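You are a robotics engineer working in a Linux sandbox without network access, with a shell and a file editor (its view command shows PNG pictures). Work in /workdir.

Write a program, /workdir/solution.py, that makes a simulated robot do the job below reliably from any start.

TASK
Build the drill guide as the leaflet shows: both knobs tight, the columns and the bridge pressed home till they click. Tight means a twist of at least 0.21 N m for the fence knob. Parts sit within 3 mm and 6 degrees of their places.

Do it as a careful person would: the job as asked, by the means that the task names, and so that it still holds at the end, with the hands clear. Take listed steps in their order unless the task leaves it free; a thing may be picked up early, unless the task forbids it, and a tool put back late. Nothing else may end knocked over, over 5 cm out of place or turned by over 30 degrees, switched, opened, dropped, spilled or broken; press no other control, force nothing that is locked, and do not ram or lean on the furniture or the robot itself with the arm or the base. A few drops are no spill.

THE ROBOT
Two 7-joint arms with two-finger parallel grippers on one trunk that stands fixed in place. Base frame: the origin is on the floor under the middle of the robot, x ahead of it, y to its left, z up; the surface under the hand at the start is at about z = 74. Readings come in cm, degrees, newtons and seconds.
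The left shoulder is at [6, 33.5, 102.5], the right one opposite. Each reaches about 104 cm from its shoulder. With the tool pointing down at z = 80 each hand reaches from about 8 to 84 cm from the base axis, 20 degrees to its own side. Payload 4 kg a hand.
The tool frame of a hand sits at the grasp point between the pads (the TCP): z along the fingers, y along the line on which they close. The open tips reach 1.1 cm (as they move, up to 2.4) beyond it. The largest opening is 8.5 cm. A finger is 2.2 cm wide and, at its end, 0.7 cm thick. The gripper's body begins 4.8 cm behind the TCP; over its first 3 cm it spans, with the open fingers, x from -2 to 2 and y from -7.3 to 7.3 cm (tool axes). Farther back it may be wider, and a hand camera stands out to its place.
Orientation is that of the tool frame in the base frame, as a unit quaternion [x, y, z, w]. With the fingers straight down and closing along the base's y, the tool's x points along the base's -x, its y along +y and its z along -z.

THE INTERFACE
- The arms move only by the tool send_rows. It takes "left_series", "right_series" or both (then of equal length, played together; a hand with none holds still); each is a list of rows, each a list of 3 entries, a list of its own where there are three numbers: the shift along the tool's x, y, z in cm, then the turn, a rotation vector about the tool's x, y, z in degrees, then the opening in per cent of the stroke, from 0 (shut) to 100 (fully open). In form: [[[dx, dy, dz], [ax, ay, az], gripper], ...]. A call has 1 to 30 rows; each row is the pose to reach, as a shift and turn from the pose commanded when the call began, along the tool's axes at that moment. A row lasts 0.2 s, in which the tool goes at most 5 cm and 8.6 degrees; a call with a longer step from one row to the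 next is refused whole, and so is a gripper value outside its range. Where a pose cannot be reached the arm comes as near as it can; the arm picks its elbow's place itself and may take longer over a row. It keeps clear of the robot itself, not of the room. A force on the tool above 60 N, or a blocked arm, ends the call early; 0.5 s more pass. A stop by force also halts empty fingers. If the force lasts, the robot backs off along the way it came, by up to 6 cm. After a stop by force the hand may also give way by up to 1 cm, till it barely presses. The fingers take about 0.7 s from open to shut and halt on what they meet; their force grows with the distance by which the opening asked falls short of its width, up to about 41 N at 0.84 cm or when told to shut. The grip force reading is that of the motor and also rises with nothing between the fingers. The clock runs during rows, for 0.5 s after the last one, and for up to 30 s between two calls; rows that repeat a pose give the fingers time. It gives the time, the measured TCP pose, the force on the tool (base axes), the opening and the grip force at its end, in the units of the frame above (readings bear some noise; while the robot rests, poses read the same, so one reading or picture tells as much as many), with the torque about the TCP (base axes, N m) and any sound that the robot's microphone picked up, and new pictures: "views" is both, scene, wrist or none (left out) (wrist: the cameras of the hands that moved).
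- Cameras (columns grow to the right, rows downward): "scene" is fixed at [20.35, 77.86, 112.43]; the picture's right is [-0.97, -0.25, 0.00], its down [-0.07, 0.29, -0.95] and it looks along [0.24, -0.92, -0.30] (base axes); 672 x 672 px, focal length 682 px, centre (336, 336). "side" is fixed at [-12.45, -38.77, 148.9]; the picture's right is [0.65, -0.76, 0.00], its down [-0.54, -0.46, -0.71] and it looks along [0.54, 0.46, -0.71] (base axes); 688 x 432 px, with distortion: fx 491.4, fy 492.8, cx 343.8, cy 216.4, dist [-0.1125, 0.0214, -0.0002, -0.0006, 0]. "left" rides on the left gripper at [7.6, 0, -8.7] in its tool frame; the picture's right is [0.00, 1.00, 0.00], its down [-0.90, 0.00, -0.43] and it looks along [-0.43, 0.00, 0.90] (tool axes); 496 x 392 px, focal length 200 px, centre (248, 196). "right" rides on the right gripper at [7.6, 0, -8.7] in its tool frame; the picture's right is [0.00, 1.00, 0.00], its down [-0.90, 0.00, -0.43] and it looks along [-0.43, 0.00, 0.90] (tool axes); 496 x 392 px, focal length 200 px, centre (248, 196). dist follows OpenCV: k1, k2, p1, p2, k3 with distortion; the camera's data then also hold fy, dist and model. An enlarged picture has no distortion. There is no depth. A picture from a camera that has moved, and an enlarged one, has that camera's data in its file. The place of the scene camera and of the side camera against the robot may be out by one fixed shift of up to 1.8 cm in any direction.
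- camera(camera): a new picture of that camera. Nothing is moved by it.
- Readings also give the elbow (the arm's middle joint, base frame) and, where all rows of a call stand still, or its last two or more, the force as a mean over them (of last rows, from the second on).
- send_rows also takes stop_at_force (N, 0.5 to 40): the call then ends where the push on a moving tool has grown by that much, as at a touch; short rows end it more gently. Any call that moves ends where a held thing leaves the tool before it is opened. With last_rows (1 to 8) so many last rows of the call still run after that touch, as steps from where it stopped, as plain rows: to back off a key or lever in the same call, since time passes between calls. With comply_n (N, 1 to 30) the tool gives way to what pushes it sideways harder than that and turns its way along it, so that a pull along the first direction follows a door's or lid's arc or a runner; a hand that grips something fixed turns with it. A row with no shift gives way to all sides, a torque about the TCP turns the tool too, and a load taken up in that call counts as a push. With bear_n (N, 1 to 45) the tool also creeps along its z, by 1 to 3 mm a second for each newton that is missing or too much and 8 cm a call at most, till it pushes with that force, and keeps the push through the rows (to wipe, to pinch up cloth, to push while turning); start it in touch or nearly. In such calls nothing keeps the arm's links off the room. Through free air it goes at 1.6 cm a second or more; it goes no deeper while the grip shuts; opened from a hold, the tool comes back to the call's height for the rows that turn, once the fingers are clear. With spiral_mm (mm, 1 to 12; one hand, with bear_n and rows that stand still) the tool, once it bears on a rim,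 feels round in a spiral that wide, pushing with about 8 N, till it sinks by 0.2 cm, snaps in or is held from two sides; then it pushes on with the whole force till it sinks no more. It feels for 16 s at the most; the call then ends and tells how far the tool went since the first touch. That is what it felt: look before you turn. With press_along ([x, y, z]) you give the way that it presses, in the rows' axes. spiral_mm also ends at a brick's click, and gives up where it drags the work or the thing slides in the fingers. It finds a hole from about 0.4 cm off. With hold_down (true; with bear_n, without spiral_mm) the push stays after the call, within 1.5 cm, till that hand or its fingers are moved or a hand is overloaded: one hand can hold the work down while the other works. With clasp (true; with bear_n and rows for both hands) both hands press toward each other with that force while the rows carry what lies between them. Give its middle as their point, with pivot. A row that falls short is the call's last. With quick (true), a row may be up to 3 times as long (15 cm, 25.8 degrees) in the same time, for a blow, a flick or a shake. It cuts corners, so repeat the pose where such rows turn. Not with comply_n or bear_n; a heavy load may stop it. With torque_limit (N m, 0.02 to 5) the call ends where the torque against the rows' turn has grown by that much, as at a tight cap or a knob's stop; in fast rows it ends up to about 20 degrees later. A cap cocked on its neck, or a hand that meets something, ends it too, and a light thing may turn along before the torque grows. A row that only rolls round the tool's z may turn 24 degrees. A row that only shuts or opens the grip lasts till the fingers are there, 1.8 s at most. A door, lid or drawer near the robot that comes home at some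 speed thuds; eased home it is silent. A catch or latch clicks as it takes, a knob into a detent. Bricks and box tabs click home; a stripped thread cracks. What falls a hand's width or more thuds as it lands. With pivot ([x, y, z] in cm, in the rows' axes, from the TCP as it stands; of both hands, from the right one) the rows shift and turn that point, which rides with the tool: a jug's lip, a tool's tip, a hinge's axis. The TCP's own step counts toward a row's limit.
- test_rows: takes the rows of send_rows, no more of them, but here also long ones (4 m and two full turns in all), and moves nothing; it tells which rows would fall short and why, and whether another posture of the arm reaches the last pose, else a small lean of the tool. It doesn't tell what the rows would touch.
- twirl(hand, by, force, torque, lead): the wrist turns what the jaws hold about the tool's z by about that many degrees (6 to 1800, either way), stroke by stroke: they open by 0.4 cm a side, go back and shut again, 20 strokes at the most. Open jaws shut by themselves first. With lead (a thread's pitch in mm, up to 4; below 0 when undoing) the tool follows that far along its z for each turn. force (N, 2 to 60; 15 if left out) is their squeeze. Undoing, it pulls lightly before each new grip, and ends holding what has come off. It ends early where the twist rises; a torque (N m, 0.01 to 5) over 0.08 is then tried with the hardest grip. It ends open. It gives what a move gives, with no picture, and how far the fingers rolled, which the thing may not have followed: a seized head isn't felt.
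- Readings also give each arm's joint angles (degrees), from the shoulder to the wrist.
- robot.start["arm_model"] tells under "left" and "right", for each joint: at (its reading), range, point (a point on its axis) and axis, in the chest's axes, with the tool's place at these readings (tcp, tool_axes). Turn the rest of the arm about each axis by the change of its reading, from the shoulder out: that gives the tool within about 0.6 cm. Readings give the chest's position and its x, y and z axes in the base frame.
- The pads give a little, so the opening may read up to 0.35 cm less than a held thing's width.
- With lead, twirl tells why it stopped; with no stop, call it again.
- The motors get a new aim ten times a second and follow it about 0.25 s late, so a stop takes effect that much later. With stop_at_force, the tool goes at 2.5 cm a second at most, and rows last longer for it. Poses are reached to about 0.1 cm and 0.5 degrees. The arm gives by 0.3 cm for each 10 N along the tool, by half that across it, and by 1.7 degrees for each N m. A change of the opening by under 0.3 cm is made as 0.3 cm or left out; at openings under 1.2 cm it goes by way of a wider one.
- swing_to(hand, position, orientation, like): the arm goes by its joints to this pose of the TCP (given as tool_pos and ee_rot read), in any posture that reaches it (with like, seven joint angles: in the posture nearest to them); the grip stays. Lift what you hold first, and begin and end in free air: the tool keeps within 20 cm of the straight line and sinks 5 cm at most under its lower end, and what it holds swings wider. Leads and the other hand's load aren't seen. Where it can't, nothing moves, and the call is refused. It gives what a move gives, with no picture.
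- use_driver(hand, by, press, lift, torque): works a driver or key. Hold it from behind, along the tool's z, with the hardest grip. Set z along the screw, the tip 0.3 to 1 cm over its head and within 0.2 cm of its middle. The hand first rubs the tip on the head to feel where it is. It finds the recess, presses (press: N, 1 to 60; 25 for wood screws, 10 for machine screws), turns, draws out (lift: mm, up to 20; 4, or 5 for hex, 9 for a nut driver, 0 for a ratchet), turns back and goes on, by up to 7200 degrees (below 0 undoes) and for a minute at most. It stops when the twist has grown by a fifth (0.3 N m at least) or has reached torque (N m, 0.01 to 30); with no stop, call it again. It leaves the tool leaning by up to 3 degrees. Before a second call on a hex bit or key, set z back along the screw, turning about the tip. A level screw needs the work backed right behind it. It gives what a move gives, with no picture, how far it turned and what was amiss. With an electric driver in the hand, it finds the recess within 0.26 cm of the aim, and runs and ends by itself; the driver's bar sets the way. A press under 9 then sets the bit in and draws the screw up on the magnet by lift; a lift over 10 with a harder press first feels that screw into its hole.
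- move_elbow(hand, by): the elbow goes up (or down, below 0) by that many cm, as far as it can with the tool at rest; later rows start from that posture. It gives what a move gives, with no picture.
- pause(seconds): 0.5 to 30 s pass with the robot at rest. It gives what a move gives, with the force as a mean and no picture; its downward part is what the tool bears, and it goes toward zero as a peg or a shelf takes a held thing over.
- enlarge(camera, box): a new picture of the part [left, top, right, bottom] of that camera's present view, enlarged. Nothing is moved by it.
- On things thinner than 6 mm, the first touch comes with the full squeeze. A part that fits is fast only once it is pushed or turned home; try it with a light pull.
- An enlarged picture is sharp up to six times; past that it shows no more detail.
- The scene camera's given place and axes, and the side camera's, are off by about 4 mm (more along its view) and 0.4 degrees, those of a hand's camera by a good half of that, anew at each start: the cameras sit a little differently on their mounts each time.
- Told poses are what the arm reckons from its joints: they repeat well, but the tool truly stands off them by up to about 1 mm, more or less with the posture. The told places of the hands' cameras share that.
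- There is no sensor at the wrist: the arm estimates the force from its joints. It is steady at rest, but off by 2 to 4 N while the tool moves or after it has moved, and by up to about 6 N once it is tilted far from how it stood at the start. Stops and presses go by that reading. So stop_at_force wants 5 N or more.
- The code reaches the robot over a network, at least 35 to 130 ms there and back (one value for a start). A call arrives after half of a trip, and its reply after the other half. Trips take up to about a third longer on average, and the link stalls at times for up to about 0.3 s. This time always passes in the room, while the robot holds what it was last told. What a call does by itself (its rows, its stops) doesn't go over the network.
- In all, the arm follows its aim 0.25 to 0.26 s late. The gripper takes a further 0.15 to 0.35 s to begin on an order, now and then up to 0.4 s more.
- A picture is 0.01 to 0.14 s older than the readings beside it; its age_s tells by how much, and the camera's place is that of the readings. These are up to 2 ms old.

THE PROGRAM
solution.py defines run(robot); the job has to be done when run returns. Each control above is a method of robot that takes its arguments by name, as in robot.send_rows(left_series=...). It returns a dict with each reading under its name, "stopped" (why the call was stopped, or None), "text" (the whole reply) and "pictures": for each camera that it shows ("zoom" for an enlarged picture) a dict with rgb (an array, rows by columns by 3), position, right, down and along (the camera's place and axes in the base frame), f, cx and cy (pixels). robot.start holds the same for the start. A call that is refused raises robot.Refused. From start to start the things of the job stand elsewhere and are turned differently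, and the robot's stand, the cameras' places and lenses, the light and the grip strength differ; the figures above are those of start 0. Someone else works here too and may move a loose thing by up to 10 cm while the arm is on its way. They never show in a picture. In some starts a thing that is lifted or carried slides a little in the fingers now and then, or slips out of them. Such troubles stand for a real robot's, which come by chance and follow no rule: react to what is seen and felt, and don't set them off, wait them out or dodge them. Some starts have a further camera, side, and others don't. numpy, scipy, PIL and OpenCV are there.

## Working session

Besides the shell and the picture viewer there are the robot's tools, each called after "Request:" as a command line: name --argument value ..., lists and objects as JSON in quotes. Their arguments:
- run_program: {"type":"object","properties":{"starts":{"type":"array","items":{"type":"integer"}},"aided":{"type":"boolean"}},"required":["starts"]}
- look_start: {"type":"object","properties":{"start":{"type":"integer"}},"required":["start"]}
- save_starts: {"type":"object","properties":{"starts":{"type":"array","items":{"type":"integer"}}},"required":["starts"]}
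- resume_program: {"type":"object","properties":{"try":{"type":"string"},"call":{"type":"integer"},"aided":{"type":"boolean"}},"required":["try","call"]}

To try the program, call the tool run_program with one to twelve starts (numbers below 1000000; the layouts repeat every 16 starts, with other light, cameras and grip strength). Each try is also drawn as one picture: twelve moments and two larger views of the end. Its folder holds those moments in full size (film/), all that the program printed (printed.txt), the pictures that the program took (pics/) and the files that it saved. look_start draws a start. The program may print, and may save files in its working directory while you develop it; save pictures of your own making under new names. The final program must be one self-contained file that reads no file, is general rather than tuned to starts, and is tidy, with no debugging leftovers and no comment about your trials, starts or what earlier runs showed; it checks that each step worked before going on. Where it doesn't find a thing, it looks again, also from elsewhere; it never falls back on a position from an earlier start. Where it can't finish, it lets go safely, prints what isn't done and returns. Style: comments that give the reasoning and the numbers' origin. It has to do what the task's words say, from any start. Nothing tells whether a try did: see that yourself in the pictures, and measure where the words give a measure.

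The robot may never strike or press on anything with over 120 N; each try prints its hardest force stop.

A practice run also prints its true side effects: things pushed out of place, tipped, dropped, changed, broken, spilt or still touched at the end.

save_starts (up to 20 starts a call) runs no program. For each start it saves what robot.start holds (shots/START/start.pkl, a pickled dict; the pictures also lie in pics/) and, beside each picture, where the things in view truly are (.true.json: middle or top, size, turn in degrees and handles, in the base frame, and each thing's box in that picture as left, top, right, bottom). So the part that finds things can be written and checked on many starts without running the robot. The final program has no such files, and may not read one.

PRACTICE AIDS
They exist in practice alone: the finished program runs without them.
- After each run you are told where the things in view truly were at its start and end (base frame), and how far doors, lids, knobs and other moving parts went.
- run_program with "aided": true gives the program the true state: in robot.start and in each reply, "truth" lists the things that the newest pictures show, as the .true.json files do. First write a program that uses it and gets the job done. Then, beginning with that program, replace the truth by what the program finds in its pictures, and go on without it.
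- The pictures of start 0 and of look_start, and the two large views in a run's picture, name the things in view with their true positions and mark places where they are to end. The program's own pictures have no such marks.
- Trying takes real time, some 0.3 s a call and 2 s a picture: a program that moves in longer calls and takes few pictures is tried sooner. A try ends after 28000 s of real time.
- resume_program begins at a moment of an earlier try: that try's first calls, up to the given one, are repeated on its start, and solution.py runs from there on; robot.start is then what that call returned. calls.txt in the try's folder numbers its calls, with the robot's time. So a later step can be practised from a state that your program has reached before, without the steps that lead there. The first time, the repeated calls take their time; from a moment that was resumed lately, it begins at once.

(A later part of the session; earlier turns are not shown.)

Request:
run_program --starts '[54,58,59,60,62,63]' --aided true

```text
start 54: the program ran to its end; ended at 1501 s after 815 calls; force stops 0; side effects: none; picture: runs/027_start54/film.png
truly, at the start (base frame, cm): drill bush middle [29.3, 12.0, 76.4], turned 75.0 degrees; edge fence middle [29.2, 1.2, 76.5], turned 89.0 degrees; spring seat middle [32.0, 29.9, 75.7], turned 173.0 degrees; return spring middle [44.7, 24.9, 78.2], turned 2.0 degrees; spring seat middle [28.8, 23.0, 75.7], turned 50.0 degrees; return spring middle [42.0, 19.4, 78.2], turned -125.0 degrees; guide carriage middle [53.5, -15.3, 80.6], turned -121.0 degrees; depth stop middle [24.3, -17.6, 78.2], turned 105.0 degrees; stop ring middle [51.5, 11.3, 75.8], turned -175.0 degrees; fence knob middle [22.6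, 9.6, 76.2], turned -3.0 degrees; guide column middle [51.5, 27.0, 83.5], turned 90.0 degrees; fence knob middle [23.9, -4.8, 76.2], turned -70.0 degrees; guide column middle [51.5, 20.5, 83.5], turned 90.0 degrees; top bridge middle [38.8, -18.0, 76.0], turned -90.0 degrees; blue work t-shirt middle [44.9, 45.7, 79.0], its own corners (two of the hem, then the upper outer ends) [[40.6, 35.8, 74.6], [42.4, 39.0, 74.5], [48.9, 36.0, 77.4], [47.4, 36.0, 74.8]], the middle of its top edge [47.0, 51.6, 82.2], 12% lying open; guide base middle [42.5, 2.0, 77.1], turned -90.0 degrees
truly, at the end (base frame, cm): drill bush middle [29.3, 12.0, 76.4], turned 75.0 degrees; edge fence middle [35.3, 1.7, 77.6], turned -138.0 degrees; spring seat middle [32.0, 29.9, 75.7], turned 173.0 degrees; return spring middle [44.7, 24.9, 78.2], turned 2.0 degrees; spring seat middle [28.8, 23.0, 75.7], turned 50.0 degrees; return spring middle [42.0, 19.4, 78.2], turned -125.0 degrees; guide carriage middle [53.5, -15.3, 80.6], turned -121.0 degrees; depth stop middle [24.3, -17.6, 78.2], turned 105.0 degrees; stop ring middle [51.5, 11.3, 75.8], turned -175.0 degrees; fence knob middle [22.6, 9.6, 76.2], turned -3.0 degrees; guide column middle [51.5, 27.0, 83.5], turned 90.0 degrees; fence knob middle [23.9, -4.8, 76.2], turned -70.0 degrees; guide column middle [51.5, 20.5, 83.5], turned 90.0 degrees; top bridge middle [38.8, -18.0, 76.0], turned -90.0 degrees; blue work t-shirt middle [44.9, 45.7, 79.0], its own corners (two of the hem, then the upper outer ends) [[40.6, 35.8, 74.6], [42.4, 39.0, 74.5], [48.9, 36.0, 77.4], [47.4, 36.0, 74.8]], the middle of its top edge [47.0, 51.6, 82.2], 12% lying open; grey laundry tub middle [45.5, 46.0, 78.2], turned -90.0 degrees
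fence: the fence has left the fingers
fence: the fence lies where the fingers can't get at it
fence: the fence lies where the fingers can't get at it
fence: the fence lies where the fingers can't get at it
fence: the fence lies where the fingers can't get at it
fence: the fence lies where the fingers can't get at it
fence: the fence lies where the fingers can't get at it
fence: the fence lies where the fingers can't get at it
fence: the fence lies where the fingers can't get at it
fence: the fence lies where the fingers can't get at it
Stopped: the fence is not in its place. Not done: fence, bush, column, column, spring seat, spring seat, spring, spring, carriage, stop ring, depth stop, bridge

start 58: the program ran to its end; ended at 243 s after 116 calls; force stops 0; side effects: none; picture: runs/027_start58/film.png
truly, at the start (base frame, cm): drill bush middle [26.3, 31.1, 76.3], turned -150.0 degrees; edge fence middle [27.6, 7.0, 76.5], turned -90.0 degrees; spring seat middle [50.9, 21.3, 75.7], turned -81.0 degrees; return spring middle [39.9, 32.5, 78.2], turned 36.0 degrees; spring seat middle [35.4, 21.9, 75.7], turned -135.0 degrees; return spring middle [44.2, 29.0, 78.2], turned -175.0 degrees; guide carriage middle [49.1, -13.0, 81.0], turned -90.0 degrees; depth stop middle [32.3, -19.8, 78.2], turned 100.0 degrees; stop ring middle [36.8, 26.9, 75.8], turned 37.0 degrees; fence knob middle [22.8, -2.5, 76.2], turned 164.0 degrees; guide column middle [51.5, 32.0, 83.5], turned 90.0 degrees; fence knob middle [29.6, -5.1, 76.2], turned 0.0 degrees; guide column middle [51.5, 25.5, 83.5], turned 90.0 degrees; top bridge middle [38.8, -13.0, 76.0], turned -90.0 degrees; blue work t-shirt middle [44.9, 50.6, 79.0], its own corners (two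 of the hem, then the upper outer ends) [[40.6, 40.8, 74.6], [42.5, 44.0, 74.5], [48.9, 41.0, 77.4], [47.4, 41.0, 74.8]], the middle of its top edge [47.0, 56.5, 82.2], 12% lying open; grey laundry tub middle [45.5, 51.0, 78.2], turned -90.0 degrees
truly, at the end (base frame, cm): drill bush middle [31.3, -11.9, 76.5], turned -113.0 degrees; edge fence middle [37.7, 7.1, 76.5], turned -90.0 degrees; spring seat middle [50.9, 21.3, 75.7], turned -81.0 degrees; return spring middle [39.9, 32.5, 78.2], turned 36.0 degrees; spring seat middle [35.4, 21.9, 75.7], turned -135.0 degrees; return spring middle [44.2, 29.0, 78.2], turned -175.0 degrees; guide carriage middle [49.1, -13.0, 81.0], turned -90.0 degrees; depth stop middle [32.3, -19.8, 78.2], turned 100.0 degrees; stop ring middle [36.8, 26.9, 75.8], turned 37.0 degrees; fence knob middle [22.8, -2.5, 76.2], turned 164.0 degrees; guide column middle [51.5, 32.0, 83.5], turned 90.0 degrees; fence knob middle [29.7, -5.0, 76.2], turned -3.0 degrees; guide column middle [51.5, 25.5, 83.5], turned 90.0 degrees; top bridge middle [38.8, -13.0, 76.0], turned -90.0 degrees; guide parts board middle [39.0, 7.0, 78.0], turned -90.0 degrees; earplug box middle [37.5, -31.5, 79.1], turned -98.0 degrees
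fence: the fence has left the fingers
bush: the bush has left the fingers
bush: the left hand stopped on its way (out of reach)
bush: the left hand stopped on its way (out of reach)
bush: the left hand stopped on its way (out of reach)
bush: the left hand stopped on its way (out of reach)
bush: the left hand stopped on its way (out of reach)
bush: the left hand stopped on its way (out of reach)
bush: the left hand stopped on its way (out of reach)
bush: the left hand stopped on its way (out of reach)
bush: the left hand stopped on its way (out of reach)
Stopped: the bush is not in its place. Not done: bush, column, column, spring seat, spring seat, spring, spring, carriage, stop ring, depth stop, bridge
The hands could not be drawn back: the left hand stopped on its way (out of reach)

start 59: the program ran to its end; ended at 823 s after 289 calls; force stops 0; side effects: none; picture: runs/027_start59/film.png
truly, at the start (base frame, cm): drill bush middle [46.0, 11.0, 76.3], turned -176.0 degrees; edge fence middle [38.5, -9.2, 76.5], turned 107.0 degrees; spring seat middle [32.7, 3.7, 75.7], turned -85.0 degrees; return spring middle [52.4, 9.7, 78.2], turned 99.0 degrees; spring seat middle [51.7, 1.6, 75.7], turned 8.0 degrees; return spring middle [53.5, 5.5, 78.2], turned -90.0 degrees; guide carriage middle [64.6, -27.8, 80.6], turned 89.0 degrees; depth stop middle [33.0, -21.7, 78.2], turned -158.0 degrees; stop ring middle [38.5, 6.5, 75.8], turned -146.0 degrees; fence knob middle [41.0, -32.4, 76.2], turned 25.0 degrees; guide column middle [61.5, 12.0, 83.5], turned 90.0 degrees; fence knob middle [34.1, -35.3, 76.2], turned 54.0 degrees; guide column middle [61.5, 5.5, 83.5], turned 90.0 degrees; top bridge middle [48.8, -33.0, 76.0],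 turned -90.0 degrees; guide base middle [52.5, -13.0, 77.1], turned -90.0 degrees; blue work t-shirt middle [54.9, 30.7, 79.0], its own corners (two of the hem, then the upper outer ends) [[50.6, 20.8, 74.6], [52.4, 24.0, 74.5], [58.9, 21.0, 77.4], [57.4, 21.0, 74.8]], the middle of its top edge [57.0, 36.6, 82.2], 12% lying open
truly, at the end (base frame, cm): drill bush middle [54.1, -12.9, 76.4], turned 16.0 degrees; edge fence middle [47.8, -13.0, 76.5], turned -90.0 degrees; spring seat middle [32.7, 3.7, 75.7], turned -85.0 degrees; return spring middle [52.4, 9.7, 78.2], turned 99.0 degrees; spring seat middle [51.7, 1.6, 75.7], turned 8.0 degrees; return spring middle [53.5, 5.5, 78.2], turned -90.0 degrees; guide carriage middle [64.6, -27.8, 80.6], turned 89.0 degrees; depth stop middle [33.0, -21.7, 78.2], turned -158.0 degrees; stop ring middle [38.5, 6.5, 75.8], turned -146.0 degrees; fence knob middle [41.0, -32.4, 76.2], turned 25.0 degrees; guide column middle [54.1, -18.4, 84.7], turned -175.0 degrees; fence knob middle [34.1, -35.3, 76.2], turned 54.0 degrees; guide column middle [44.2, -24.8, 75.9], turned -117.0 degrees; top bridge middle [48.6, -33.7, 76.0], turned -84.0 degrees; earplug box middle [47.5, -51.5, 79.1], turned -98.0 degrees; chalk reel middle [59.5, -51.6, 79.4], turned -78.0 degrees
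fence: the fence has left the fingers
fence: the fence lies where the fingers can't get at it
bush: the bush has left the fingers
column: the column has left the fingers
column: the column has left the fingers
column: the column is no longer where it was seen
column: the column lies where the fingers can't get at it
column: the column lies where the fingers can't get at it
column: the column lies where the fingers can't get at it
column: the column lies where the fingers can't get at it
column: the column lies where the fingers can't get at it
column: the column lies where the fingers can't get at it
column: the column lies where the fingers can't get at it
column: the column lies where the fingers can't get at it
column: the column lies where the fingers can't get at it
Stopped: the column is not in its place. Not done: column, spring seat, spring seat, spring, spring, carriage, stop ring, depth stop, bridge

start 60: the program ran to its end; ended at 262 s after 91 calls; force stops 0; side effects: none; picture: runs/027_start60/film.png
truly, at the start (base frame, cm): drill bush middle [70.8, -1.6, 75.1], turned -109.0 degrees; edge fence middle [37.6, -3.0, 76.5], turned -90.0 degrees; spring seat middle [57.8, 22.6, 75.7], turned 105.0 degrees; return spring middle [50.3, 24.0, 78.2], turned -67.0 degrees; spring seat middle [49.0, 17.6, 75.7], turned 5.0 degrees; return spring middle [54.0, 18.2, 78.2], turned 138.0 degrees; guide carriage middle [64.7, -25.8, 80.6], turned 88.0 degrees; depth stop middle [55.1, -16.7, 78.2], turned 57.0 degrees; stop ring middle [40.6, 20.4, 75.8], turned 115.0 degrees; fence knob middle [34.3, 6.2, 76.2], turned -91.0 degrees; guide column middle [61.5, 22.0, 83.5], turned 90.0 degrees; fence knob middle [35.0, -20.1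, 76.2], turned -169.0 degrees; guide column middle [61.5, 15.5, 83.5], turned 90.0 degrees; top bridge middle [48.8, -23.0, 76.0], turned -90.0 degrees; blue work t-shirt middle [54.9, 40.7, 79.0], its own corners (two of the hem, then the upper outer ends) [[50.6, 30.8, 74.6], [52.4, 34.0, 74.5], [58.9, 31.0, 77.4], [57.4, 31.0, 74.8]], the middle of its top edge [57.0, 46.6, 82.2], 12% lying open; grey laundry tub middle [55.5, 41.0, 78.2], turned -90.0 degrees
truly, at the end (base frame, cm): drill bush middle [70.8, -1.6, 75.1], turned -109.0 degrees; edge fence middle [44.4, -2.9, 75.8], turned -90.0 degrees; spring seat middle [57.8, 22.6, 75.7], turned 105.0 degrees; return spring middle [50.3, 24.0, 78.2], turned -67.0 degrees; spring seat middle [49.0, 17.6, 75.7], turned 5.0 degrees; return spring middle [54.0, 18.2, 78.2], turned 138.0 degrees; guide carriage middle [64.7, -25.8, 80.6], turned 88.0 degrees; depth stop middle [55.1, -16.7, 78.2], turned 57.0 degrees; stop ring middle [40.6, 20.4, 75.8], turned 115.0 degrees; fence knob middle [34.3, 6.2, 76.2], turned -91.0 degrees; guide column middle [61.5, 22.0, 83.5], turned 90.0 degrees; fence knob middle [35.0, -20.1, 76.2], turned -169.0 degrees; guide column middle [61.5, 15.5, 83.5], turned 90.0 degrees; top bridge middle [48.8, -23.0, 76.0], turned -90.0 degrees; earplug box middle [47.5, -41.5, 79.1], turned -98.0 degrees; folded blue work t-shirt middle [50.4, -49.9, 76.9], turned -89.0 degrees
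fence: the fence has left the fingers
fence: the fence lies where the fingers can't get at it
fence: the fence lies where the fingers can't get at it
fence: the fence lies where the fingers can't get at it
fence: the fence lies where the fingers can't get at it
fence: the fence lies where the fingers can't get at it
fence: the fence lies where the fingers can't get at it
fence: the fence lies where the fingers can't get at it
fence: the fence lies where the fingers can't get at it
fence: the fence lies where the fingers can't get at it
Stopped: the fence is not in its place. Not done: fence, bush, column, column, spring seat, spring seat, spring, spring, carriage, stop ring, depth stop, bridge

start 62: the program ran to its end; ended at 603 s after 205 calls; force stops 0; side effects: none; picture: runs/027_start62/film.png
truly, at the start (base frame, cm): drill bush middle [46.4, 20.9, 76.3], turned -38.0 degrees; edge fence middle [32.6, 7.0, 76.5], turned -90.0 degrees; spring seat middle [35.9, 16.8, 75.7], turned -139.0 degrees; return spring middle [46.8, 30.9, 78.2], turned -67.0 degrees; spring seat middle [57.2, 9.0, 75.7], turned 177.0 degrees; return spring middle [50.7, 29.4, 78.2], turned -156.0 degrees; guide carriage middle [56.3, -10.6, 80.6], turned 163.0 degrees; depth stop middle [28.9, -9.4, 78.2], turned -149.0 degrees; stop ring middle [29.5, 32.9, 75.8], turned 167.0 degrees; fence knob middle [33.6, -3.3, 76.2], turned 104.0 degrees; guide column middle [56.5, 32.0, 83.5], turned 90.0 degrees; fence knob middle [33.5, -14.8, 76.2], turned -158.0 degrees; guide column middle [56.5, 25.5, 83.5], turned 90.0 degrees; top bridge middle [43.8, -13.0, 76.0], turned -90.0 degrees; blue work t-shirt middle [49.9, 50.7, 79.0], its own corners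 (two of the hem, then the upper outer ends) [[45.6, 40.8, 74.6], [47.4, 44.0, 74.5], [53.9, 41.0, 77.4], [52.4, 41.0, 74.8]], the middle of its top edge [52.0, 56.6, 82.2], 12% lying open; grey laundry tub middle [50.5, 51.0, 78.2], turned -90.0 degrees
truly, at the end (base frame, cm): drill bush middle [48.8, 6.8, 77.7], turned -92.0 degrees; edge fence middle [42.8, 7.0, 76.5], turned -90.0 degrees; spring seat middle [35.9, 16.8, 75.7], turned -139.0 degrees; return spring middle [46.8, 30.9, 78.2], turned -67.0 degrees; spring seat middle [57.2, 9.0, 75.7], turned 177.0 degrees; return spring middle [53.6, 33.1, 76.2], turned -180.0 degrees; guide carriage middle [56.4, -10.7, 80.6], turned 163.0 degrees; depth stop middle [28.9, -9.4, 78.2], turned -149.0 degrees; stop ring middle [29.5, 32.9, 75.8], turned 167.0 degrees; fence knob middle [33.6, -3.3, 76.2], turned 104.0 degrees; guide column middle [52.0, 24.5, 75.9], turned -180.0 degrees; fence knob middle [33.5, -14.8, 76.2], turned -158.0 degrees; guide column middle [49.0, 1.5, 84.7], turned -44.0 degrees; top bridge middle [43.8, -13.0, 76.0], turned -90.0 degrees; blue work t-shirt middle [49.9, 50.7, 79.0], its own corners (two of the hem, then the upper outer ends) [[45.6, 40.8, 74.6], [47.4, 44.0, 74.5], [53.9, 41.0, 77.4], [52.4, 41.0, 74.8]], the middle of its top edge [52.0, 56.6, 82.2], 12% lying open; grey laundry tub middle [50.5, 51.0, 78.2], turned -90.0 degrees
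fence: the fence has left the fingers
bush: the bush has left the fingers
column: the column has left the fingers
column: the column has left the fingers
column: the column lies where the fingers can't get at it
column: the column lies where the fingers can't get at it
column: the column lies where the fingers can't get at it
column: the column lies where the fingers can't get at it
column: the column lies where the fingers can't get at it
column: the column lies where the fingers can't get at it
column: the column lies where the fingers can't get at it
column: the column lies where the fingers can't get at it
column: the column lies where the fingers can't get at it
Stopped: the column is not in its place. Not done: column, spring seat, spring seat, spring, spring, carriage, stop ring, depth stop, bridge

start 63: the program ran to its end; ended at 446 s after 154 calls; force stops 0; side effects: none; picture: runs/027_start63/film.png
truly, at the start (base frame, cm): drill bush middle [37.4, 19.4, 76.3], turned 118.0 degrees; edge fence middle [37.6, -8.0, 76.5], turned -90.0 degrees; spring seat middle [33.0, -5.2, 75.7], turned 92.0 degrees; return spring middle [55.4, 9.3, 78.2], turned 59.0 degrees; spring seat middle [49.6, 6.4, 75.7], turned 105.0 degrees; return spring middle [49.8, 16.6, 78.2], turned 86.0 degrees; guide carriage middle [75.0, -14.7, 75.9], turned 85.0 degrees; depth stop middle [32.9, -11.5, 78.2], turned -82.0 degrees; stop ring middle [50.3, 22.3, 74.6], turned -143.0 degrees; fence knob middle [38.6, -29.7, 76.2], turned -152.0 degrees; guide column middle [61.5, 17.0, 83.5], turned 90.0 degrees; fence knob middle [34.3, -19.6, 76.2], turned -175.0 degrees; guide column middle [61.5, 10.5, 83.5], turned 90.0 degrees; top bridge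 middle [50.3, -29.1, 76.0], turned 141.0 degrees; blue work t-shirt middle [54.9, 35.7, 79.0], its own corners (two of the hem, then the upper outer ends) [[50.6, 25.8, 74.6], [52.4, 29.0, 74.5], [58.9, 26.0, 77.4], [57.4, 26.0, 74.8]], the middle of its top edge [57.0, 41.6, 82.2], 12% lying open; grey laundry tub middle [55.5, 36.0, 78.2], turned -90.0 degrees
truly, at the end (base frame, cm): drill bush middle [54.0, -8.0, 76.4], turned 1.0 degrees; edge fence middle [47.7, -8.1, 76.5], turned -90.0 degrees; spring seat middle [33.0, -5.2, 75.7], turned 92.0 degrees; return spring middle [55.4, 9.3, 78.2], turned 59.0 degrees; spring seat middle [49.6, 6.4, 75.7], turned 105.0 degrees; return spring middle [49.8, 16.6, 78.2], turned 86.0 degrees; guide carriage middle [75.0, -14.7, 75.9], turned 86.0 degrees; depth stop middle [32.9, -11.5, 78.2], turned -82.0 degrees; stop ring middle [50.3, 22.3, 74.6], turned -143.0 degrees; fence knob middle [38.6, -29.7, 76.2], turned -152.0 degrees; guide column middle [61.5, 17.0, 83.5], turned 90.0 degrees; fence knob middle [34.3, -19.6, 76.2], turned -175.0 degrees; guide column middle [66.7, -14.2, 75.7], turned -106.0 degrees; top bridge middle [50.3, -29.1, 76.0], turned 141.0 degrees; earplug box middle [47.5, -46.5, 79.1], turned -98.0 degrees; folded blue work t-shirt middle [50.4, -54.9, 76.9], turned -89.0 degrees
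bush: the bush has left the fingers
column: the column has left the fingers
column: the column is no longer where it was seen
column: the fingers closed to 3.0 cm, not on the column
column: the column lies where the fingers can't get at it
column: the column lies where the fingers can't get at it
column: the column lies where the fingers can't get at it
column: the column lies where the fingers can't get at it
column: the column lies where the fingers can't get at it
column: the column lies where the fingers can't get at it
column: the column lies where the fingers can't get at it
Stopped: the column is not in its place. Not done: column, column, spring seat, spring seat, spring, spring, carriage, stop ring, depth stop, bridge
```

```bash
cd /workdir/dev; wc -l a_geom.py b_parts.py c_fit.py d_find.py e_arm.py f_plan.py g_knob.py g_job.py; cat mk.sh; ls /workdir/runs | tail -20; cat a_geom.py b_parts.py
```

```text
   274 a_geom.py
    93 b_parts.py
   261 c_fit.py
   366 d_find.py
   281 e_arm.py
   236 f_plan.py
   101 g_knob.py
   516 g_job.py
  2128 total
#!/bin/bash
cd /workdir/dev; cat a_geom.py b_parts.py c_fit.py d_find.py e_arm.py f_plan.py g_knob.py g_job.py > /workdir/solution.py
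[ "$1" = final ] || cat z_dev.py $@ >> /workdir/solution.py
python -m py_compile /workdir/solution.py && wc -l /workdir/solution.py
021_start41
021_start43
021_start44
022_start41
023_start41
024_start29
024_start41
025_start36
026_start48
026_start49
026_start50
026_start51
026_start53
026_start56
027_start54
027_start58
027_start59
027_start60
027_start62
027_start63
import collections
import functools
import itertools

import cv2
import numpy as np
from scipy import ndimage
from scipy.spatial.transform import Rotation

UP = np.array([0.0, 0.0, 1.0])


# ---------------------------------------------------------------------------
# Poses (4 x 4 matrices; cm and degrees throughout)
# ---------------------------------------------------------------------------

def norm(v):
    return np.linalg.norm(v, axis=-1)


def unit(v):
    v = np.asarray(v, float)
    return v / np.maximum(norm(v), 1e-9)[..., None]


def rot(vector):
    return Rotation.from_rotvec(np.radians(vector)).as_matrix()


def rotvec(R):
    return np.degrees(Rotation.from_matrix(R).as_rotvec())


def rot_z(angle):
    return rot(np.multiply.outer(angle, UP))


def rot_between(a, b):
    """The shortest turn that takes direction a to direction b."""
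    axis = np.cross(a, b)
    angle = np.degrees(np.arctan2(norm(axis), np.dot(a, b)))
    if norm(axis) < 1e-6:
        axis = np.cross(a, [0.6, 0.48, 0.64])
    return rot(unit(axis) * angle)


def angle_about(a, b, axis):
    return np.degrees(np.arctan2((np.cross(a, b) * axis).sum(-1), (a * b).sum(-1)))


def wrap(angle):
    return (angle + 180.0) % 360.0 - 180.0


def pose(p=(0, 0, 0), R=np.eye(3)):
    p, R = np.asarray(p, float), np.asarray(R, float)
    T = np.zeros(np.broadcast_shapes(p.shape[:-1], R.shape[:-2]) + (4, 4))
    T[..., :3, :3], T[..., :3, 3], T[..., 3, 3] = R, p, 1.0
    return T


def inv(T):
    return np.linalg.inv(T)


def apply(T, points):
    """Points (n, 3) in the frame T, or in each of a stack of frames."""
    points = np.asarray(points, float)
    if T.ndim == 2:
        return points @ T[:3, :3].T + T[:3, 3]
    return points @ np.swapaxes(T[..., :3, :3], -1, -2) + T[..., None, :3, 3]


def shifted(T, shift):
    T = T.copy()
    T[..., :3, 3] += shift
    return T


def near(a, b, cm, degrees):
    return norm(a[:3, 3] - b[:3, 3]) < cm and norm(rotvec(a[:3, :3].T @ b[:3, :3])) < degrees


def tilt_of(T):
    return np.degrees(np.arccos(np.clip(T[..., 2, 2], -1, 1)))


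def yaw_of(T):
    return np.degrees(np.arctan2(T[1, 0], T[0, 0]))


# ---------------------------------------------------------------------------
# Shapes: one description serves for pictures, for hiding and for clearance
# ---------------------------------------------------------------------------

class Prism:
    """An upright prism on a rounded rectangle; a cylinder is the fully rounded case."""

    def __init__(self, x, y, half_x, half_y, z0, z1, radius=0.0, turn=0.0, chamfer=0.0, paint=True):
        self.centre = np.array([x, y], float)
        self.core = np.array([half_x, half_y], float) - radius
        self.z0, self.z1, self.radius, self.chamfer = z0, z1, radius, chamfer
        self.axes = rot_z(turn)[:2, :2]
        self.paint = paint  # whether it has the colour that the shape is known by

    def across(self, points):
        """Signed distance from the side wall."""
        q = np.abs((points[..., :2] - self.centre) @ self.axes) - self.core
        a, b = q[..., 0], q[..., 1]
        return np.hypot(np.maximum(a, 0), np.maximum(b, 0)) + np.minimum(np.maximum(a, b), 0) - self.radius

    def along(self, points):
        return np.maximum(self.z0 - points[..., 2], points[..., 2] - self.z1)

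    def outline(self, step):
        """Points round the wall, and their outward normals."""
        points, normals = [], []
        corners = self.core * np.array([[1, 1], [-1, 1], [-1, -1], [1, -1]])
        arc = max(2, int(np.ceil(self.radius * np.pi / 2 / step)))
        for k in range(4):
            angles = (k + np.append((np.arange(arc) + 0.5) / arc, 1)) * np.pi / 2
            ways = np.stack([np.cos(angles), np.sin(angles)], -1)
            if self.radius > 0:
                points += list(corners[k] + self.radius * ways[:-1])
                normals += list(ways[:-1])
            side = corners[(k + 1) % 4] - corners[k]
            count = int(round(norm(side) / step))
            for i in range(count):
                points.append(corners[k] + side * (i + 0.5) / count + self.radius * ways[-1])
                normals.append(ways[-1])
        flat = np.zeros((len(points), 1))
        return (np.hstack([np.array(points) @ self.axes.T + self.centre, flat]),
                np.hstack([np.array(normals) @ self.axes.T, flat]))


def disc(diameter, z0, z1, x=0.0, y=0.0, **more):
    return Prism(x, y, diameter / 2, diameter / 2, z0, z1, diameter / 2, **more)


def box(x0, x1, y0, y1, z0, z1, radius=0.0, **more):
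    return Prism((x0 + x1) / 2, (y0 + y1) / 2, abs(x1 - x0) / 2, abs(y1 - y0) / 2, z0, z1, radius, **more)


def bar(a, b, width, z0, z1):
    """A strip with round ends from a to b."""
    a, b = np.array(a, float), np.array(b, float)
    turn = np.degrees(np.arctan2(*(b - a)[::-1]))
    return Prism(*(a + b) / 2, norm(b - a) / 2 + width / 2, width / 2, z0, z1, width / 2, turn)


class Shape:
    """A union of prisms less some bores."""

    def __init__(self, solids, bores=(), step=0.25):
        self.solids, self.bores, self.step = list(solids), list(bores), step
        self.round = all(not s.centre.any() and not s.core.any() for s in self.solids + self.bores)
        self._creases = self._skin = self._corners = self._pieces = None
        self._seen = {}
        points = np.vstack(self.corners())
        self.centre = (points.min(0) + points.max(0)) / 2
        self.reach = norm(points - self.centre).max()

    def pieces(self):
        """A spread-out shape as its single prisms, so that those far from a place can be left out."""
        if self._pieces is None:
            self._pieces = [Shape([s]) for s in self.solids] if not self.bores and len(self.solids) > 1 else [self]
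        return self._pieces

    def distance(self, points, hollow=True):
        """Signed distance of points from the surface."""
        nearest = np.full(points.shape[:-1], np.inf)
        for s in self.solids:
            a, b = s.across(points), s.along(points)
            d = np.hypot(np.maximum(a, 0), np.maximum(b, 0)) + np.minimum(np.maximum(a, b), 0)
            nearest = np.minimum(nearest, np.maximum(d, (a + b + s.chamfer) * 0.707) if s.chamfer else d)
        for s in self.bores if hollow else ():
            a, b = s.across(points), s.along(points)
            mouth = np.clip(s.chamfer + b, 0, s.chamfer)
            nearest = np.maximum(nearest, -np.maximum(a - mouth, b - 0.1))
        return nearest

    def corners(self):
        """For each prism, points whose hull it is."""
        if self._corners is None:
            self._corners = []
            for s in self.solids:
                ways = rot_z(np.arange(0, 360, 15 if s.radius else 90) + 0.01)[:, :2, 0]
                rim = (np.sign(ways) * s.core + s.radius * ways) @ s.axes.T + s.centre
                self._corners.append(np.array([(x, y, z) for x, y in rim for z in (s.z0, s.z1)]))
        return self._corners

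    def creases(self):
        """Points on the sharp edges, the way that each edge runs, and whether it is a bore's."""
        if self._creases is None:
            points, ways, bored = [], [], []
            for sign, prisms in ((1, self.solids), (-1, self.bores)):
                for s in prisms:
                    p, n = s.outline(self.step)
                    rims = [(s.z0, s.chamfer), (s.z1, s.chamfer)]
                    if s.chamfer:
                        rims += [(s.z0 + s.chamfer, 0), (s.z1 - s.chamfer, 0)]
                    for z, inset in rims:
                        q = p - sign * inset * n + z * UP
                        # Round a true edge, the solid fills more or less than half of a small circle.
                        ring = [np.cos(t) * n + np.sin(t) * UP for t in (np.arange(16) + 0.5) * np.pi / 8]
                        filled = sum((self.distance(q + 0.03 * r) < 0).astype(int) for r in ring)
                        keep = (filled > 0) & (filled < 16) & (np.abs(filled - 8) > 1)
                        points.append(q[keep])
                        ways.append(np.cross(UP, n)[keep])
                        bored.append(np.full(keep.sum(), sign < 0))
            self._creases = np.vstack(points), np.vstack(ways), np.concatenate(bored)
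        return self._creases

    def flanks(self, eye):
        """Points on the lines where the side walls turn away from an eye."""
        points = [np.zeros((0, 3))]
        for s in self.solids:
            if not hasattr(s, "rim"):
                s.rim = s.outline(0.06 if s.radius else 0.1)[0]
            rays = s.rim[:, :2] - eye[:2]
            ahead = s.centre - eye[:2]
            if s.across(eye) > 0.5:
                bearing = np.arctan2(rays @ [-ahead[1], ahead[0]], rays @ ahead)
                count = max(1, int((s.z1 - s.z0 - 2 * s.chamfer) / self.step))
                heights = s.z0 + s.chamfer + (np.arange(count) + 0.5) / count * (s.z1 - s.z0 - 2 * s.chamfer)
                points += [s.rim[k] + np.outer(heights, UP) for k in (bearing.argmin(), bearing.argmax())]
        return np.vstack(points)

    def hides(self, points, eye, margin, first):
        """Which points it hides from an eye: steps along each ray by the free distance."""
        ways = unit(eye - points)
        ends = np.minimum(norm(eye - points) - 2.5, norm(points - self.centre) + self.reach)
        out, gone = np.zeros(len(points), bool), np.full(len(points), first)
        live = np.arange(len(points))
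        while len(live):
            d = self.distance(points[live] + ways[live] * gone[live, None]) - margin
            out[live[d < 0]] = True
            gone[live] += np.maximum(d, 0.06 + 0.08 * gone[live])
            live = live[(d >= 0) & (gone[live] < ends[live])]
        return out

    def edges(self, eye):
        """The creases and flanks that an eye can see."""
        spun = rot_z(np.degrees(np.arctan2(eye[1], eye[0]))) if self.round else np.eye(3)
        eye = eye @ spun
        flanks = self.flanks(eye)
        points, ways, bored = self.creases()
        points, ways = np.vstack([points, flanks]), np.vstack([ways, np.tile(UP, (len(flanks), 1))])
        # What is hidden changes slowly with the eye's place, so it is kept for cells of about 6 degrees.
        cell = tuple(np.round(10 * unit(eye))) + (round(4 * np.log(norm(eye))), len(points))
        if cell not in self._seen:
            self._seen[cell] = (self.distance(points) > -0.03) & ~self.hides(points, eye, -0.015, 0.1)
        keep = self._seen[cell]
        return points[keep] @ spun.T, ways[keep] @ spun.T, np.pad(bored, (0, len(flanks)))[keep]

    def skin(self):
        """Points all over the surface, some 3 mm apart, their normals and whether they are painted."""
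        if self._skin is None:
            points, normals, painted = [], [], []
            step = max(0.3, self.step)
            for s in self.solids:
                p, n = s.outline(step)
                count = max(2, int(round((s.z1 - s.z0) / step)))
                walls = [(p + (s.z0 + (i + 0.5) / count * (s.z1 - s.z0)) * UP, n) for i in range(count)]
                xs, ys = (np.arange(p[:, k].min() + step / 3, p[:, k].max(), step) for k in (0, 1))
                grid = np.array([(x, y, 0.0) for x in xs for y in ys]).reshape(-1, 3)
                faces = [(grid + z * UP, np.tile(sign * UP, (len(grid), 1))) for z, sign in ((s.z0, -1), (s.z1, 1))]
                for q, m in walls + faces:
                    keep = (self.distance(q + 0.1 * m) > 0.05) & (self.distance(q - 0.1 * m) < 0)
                    points.append(q[keep])
                    normals.append(m[keep])
                    painted.append(np.full(keep.sum(), s.paint))
            self._skin = np.vstack(points), np.vstack(normals), np.concatenate(painted)
        return self._skin


# ---------------------------------------------------------------------------
# The kit. Sizes were measured in enlarged pictures of the parts. Each part's
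# origin is under its axis, and its frame is turned as it sits in the guide:
# x from the fence toward the lettering, y along the line of the columns.
# ---------------------------------------------------------------------------

class Kind:
    """A kind of part.

    grips: (centre, width, height of the band that the pads can bear on, ways to close).
    rests: turns about x and y in which it can lie. Round parts are also sought leaning.
    twins: (turn, rise) after which it has nearly the same outline.
    """

    def __init__(self, name, colour, shape, grips=(), rests=((0, 0),), reversible=False, count=1, twins=()):
        self.name, self.colour, self.shape, self.grips, self.count = name, colour, shape, grips, count
        self.rests = [rot([a, b, 0]) for a, b in rests]
        self.round, self.reversible = shape.round, reversible
        self.least_upward = 0.5 if colour == "white" else -0.3  # bare metal mirrors the board in its sides
        self.twins = [np.eye(4)] + [pose([0, 0, rise], rot(turn)) for turn, rise in twins]
        points, _, painted = shape.skin()
        self.middle = points[painted].mean(0) * ([0, 0, 1] if self.round else 1)
        self.height = max(s.z1 for s in shape.solids)
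        self.radius = norm(points - self.middle).max()


ANY_WAY, ACROSS, HALF_TURN = range(0, 360, 15), (0, 180), ((0, 0, 180), 0)
BOTH_ENDS, ONE_END = ((0, 0), (0, 90), (0, 180)), ((0, 0), (0, 90))
COLUMN_AT = [np.array([1.5, y, 0.0]) for y in (-5.5, 5.5)]  # in the base's frame, as are the next two
STUD_AT = [np.array([-4.3, y, 0.0]) for y in (-3.5, 3.5)]
BUSH_AT = np.array([1.5, 0.0, 0.0])
PLATE, BOSS, STUD = 1.2, 3.8, 3.75  # heights of the base's plate, bosses and studs
LUG_AT = np.array([-2.8, 2.5, 0.0])  # in the carriage's frame

BASE = Kind("base", "teal", Shape(
    [box(-6, 6, -8.5, 8.5, 0, PLATE, 1.4)] + [disc(3.2, PLATE, BOSS, *at[:2]) for at in COLUMN_AT]
    + [disc(0.6, PLATE, STUD, *at[:2], paint=False) for at in STUD_AT],
    [disc(2.1, 0, PLATE, *BUSH_AT[:2])] + [disc(1.45, PLATE, BOSS, *at[:2], chamfer=0.12) for at in COLUMN_AT],
    step=0.35), twins=[HALF_TURN])
FENCE = Kind("fence", "white", Shape(
    [box(-1.8, 1.8, -6.5, 6.5, 1.0, 2.2), box(-1.8, -1.35, -6.5, 6.5, 0, 1.0, paint=False)],
    [disc(0.77, 1.0, 2.2, 0.5, y) for y in (-3.5, 3.5)], step=0.3),
    [((0, y, 1.6), 3.6, 1.2, ACROSS) for y in (0, -1.5, 1.5)],
    ((0, 0), (0, 18), (0, 180), (0, -90), (0, 74)), twins=[HALF_TURN])
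BUSH = Kind("bush", "brass", Shape(
    [disc(2.65, 1.1, 2.2), disc(2.0, 0, 1.1)], [disc(0.8, 0, 2.2, chamfer=0.08)]),
    [((0, 0, 1.65), 2.6, 1.1, ANY_WAY)], BOTH_ENDS + ((0, 73.5),))
KNOB = Kind("knob", "black", Shape(
    [disc(2.8, 0.9, 2.1), disc(1.4, 0, 0.9)], [disc(0.66, 0, 2.1)]),
    [((0, 0, 1.5), 2.8, 1.2, ANY_WAY)], BOTH_ENDS, count=2)
COLUMN = Kind("column", "steel", Shape([disc(1.4, 0, 16.6, chamfer=0.18)], step=0.2),
              [((0, 0, z), 1.4, 4.0, ANY_WAY) for z in (14.4, 11.5, 8.3)], ONE_END, reversible=True, count=2)
SEAT = Kind("spring seat", "black", Shape([disc(2.75, 0, 1.0)], [disc(1.5, 0, 1.0, chamfer=0.08)]),
            [((0, 0, 0.5), 2.75, 1.0, ANY_WAY)], ONE_END, reversible=True, count=2)
SPRING = Kind("spring", "coil", Shape([disc(2.05, 0, 6.0)], [disc(1.65, 0, 6.0)]),
              [((0, 0, z), 2.05, 3.0, ANY_WAY) for z in (4.5, 3.0)], ONE_END, reversible=True, count=2)
CARRIAGE = Kind("carriage", "teal", Shape(
    [disc(2.4, 0, 1.1, paint=False), disc(3.6, 1.1, 5.2, paint=False), disc(4.2, 5.2, 8.2),
     box(-0.9, 0.9, -5.5, 5.5, 5.2, 8.2), disc(3.0, 5.2, 8.2, 0, -5.5), disc(3.0, 5.2, 8.2, 0, 5.5),
     bar((0, 0), LUG_AT[:2], 2.0, 7.0, 8.2), disc(2.05, 8.2, 8.47, paint=False), disc(1.05, 8.47, 10.8, paint=False)],
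    [disc(1.5, 5.2, 8.2, 0, y) for y in (-5.5, 5.5)] + [disc(0.88, 7.0, 8.2, *LUG_AT[:2])], step=0.3),
    [((0, 0, 6.9), 4.2, 2.6, (20, 28, 200, 208)), ((0, 0, 3.4), 3.6, 3.0, ANY_WAY)],
    ((0, 0), (0, 80), (0, -75), (0, -100), (0, 150), (0, -150)), twins=[HALF_TURN])
RING = Kind("stop ring", "red", Shape([disc(2.55, 0, 1.2)], [disc(1.5, 0, 1.2, chamfer=0.06)]),
            [((0, 0, 0.6), 2.55, 1.2, ANY_WAY)], ONE_END, reversible=True)
STOP = Kind("depth stop", "brass", Shape([disc(1.8, 4.5, 6.0), disc(0.8, 0, 4.5, paint=False)], step=0.2),
            [((0, 0, 5.25), 1.8, 1.5, ANY_WAY)], ((0, 0), (0, 84), (0, 180)))
BRIDGE = Kind("bridge", "black", Shape(
    [disc(2.7, 0, 1.6, 0, y) for y in (-5.5, 5.5)] + [bar((0, s * 5.5), (3.4, s * 3.4), 1.8, 0, 1.6) for s in (-1, 1)]
    + [bar((3.4, -3.4), (3.4, 3.4), 1.8, 0, 1.6)], [disc(1.45, 0, 1.0, 0, y) for y in (-5.5, 5.5)], step=0.3),
    [((3.4, 0, 0.8), 1.8, 1.6, ACROSS)], ((0, 0), (0, 180)), twins=[((180, 0, 0), 1.6)])
# Large parts are sought first, so that they can't be taken for small ones; look-alikes go together.
FAMILIES = [COLUMN], [CARRIAGE], [BRIDGE], [FENCE], [SPRING], [RING], [STOP, BUSH], [KNOB, SEAT]

# The parts board: origin on its top, under the place that it leaves for the base.
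BOARD_THICK = 1.2
BOARD = Shape([box(-20, 13, -29, 29, -BOARD_THICK, 0)], step=0.6)
COLUMN_RACK = [np.array([9.0, y, 0.0]) for y in (18.5, 25.0)]
FIXTURES = Shape(
    [box(-17.2, -13.6, 10.7, 14.3, 0, 1.5, 0.3), box(-15.8, -12.2, -27.3, -23.7, 0, 4.5, 0.3),
     box(-15.5, -13.3, -5, 5, 0, 1.2)]
    + [box(x - 1.6, x + 1.6, y - 1.6, y + 1.6, 0, 3.0, 0.3) for x, y, _ in COLUMN_RACK]
    + [disc(1.3, 0, 2.0, 1, y) for y in (18.5, 25.0)]
    + [disc(d, 0, top, 7.4, y) for y in (-25.5, -14.5) for d, top in ((2.2, 5.6), (1.2, 6.8))], step=0.3)

# What else stands on the bench, with heights from the table's top.
TUB = Shape([box(-15, 15, -11.5, 11.5, 0, 8.5, 2.0)], [box(-14.75, 14.75, -11.25, 11.25, 0.3, 8.5, 1.75)], step=0.6)
TUB_WITH_LIP = Shape(TUB.solids + [box(-15.45, 15.45, -11.95, 11.95, 8.2, 8.5, 2.45)], TUB.bores, step=0.6)
TUB_HEAP = Shape([box(-12, 12, -7, 7, 0, 11, 3.0), box(-11, 11, -5, 5, 0, 14.5, 3.0)])
PILE_STEPS = ((0.5, 4.2), (3.0, 7.5))  # (inset, height): the folded shirts, and what lies on them
LEAFLET_HEIGHT, LEAFLET_SLOPE = 26.0, 1.2
```

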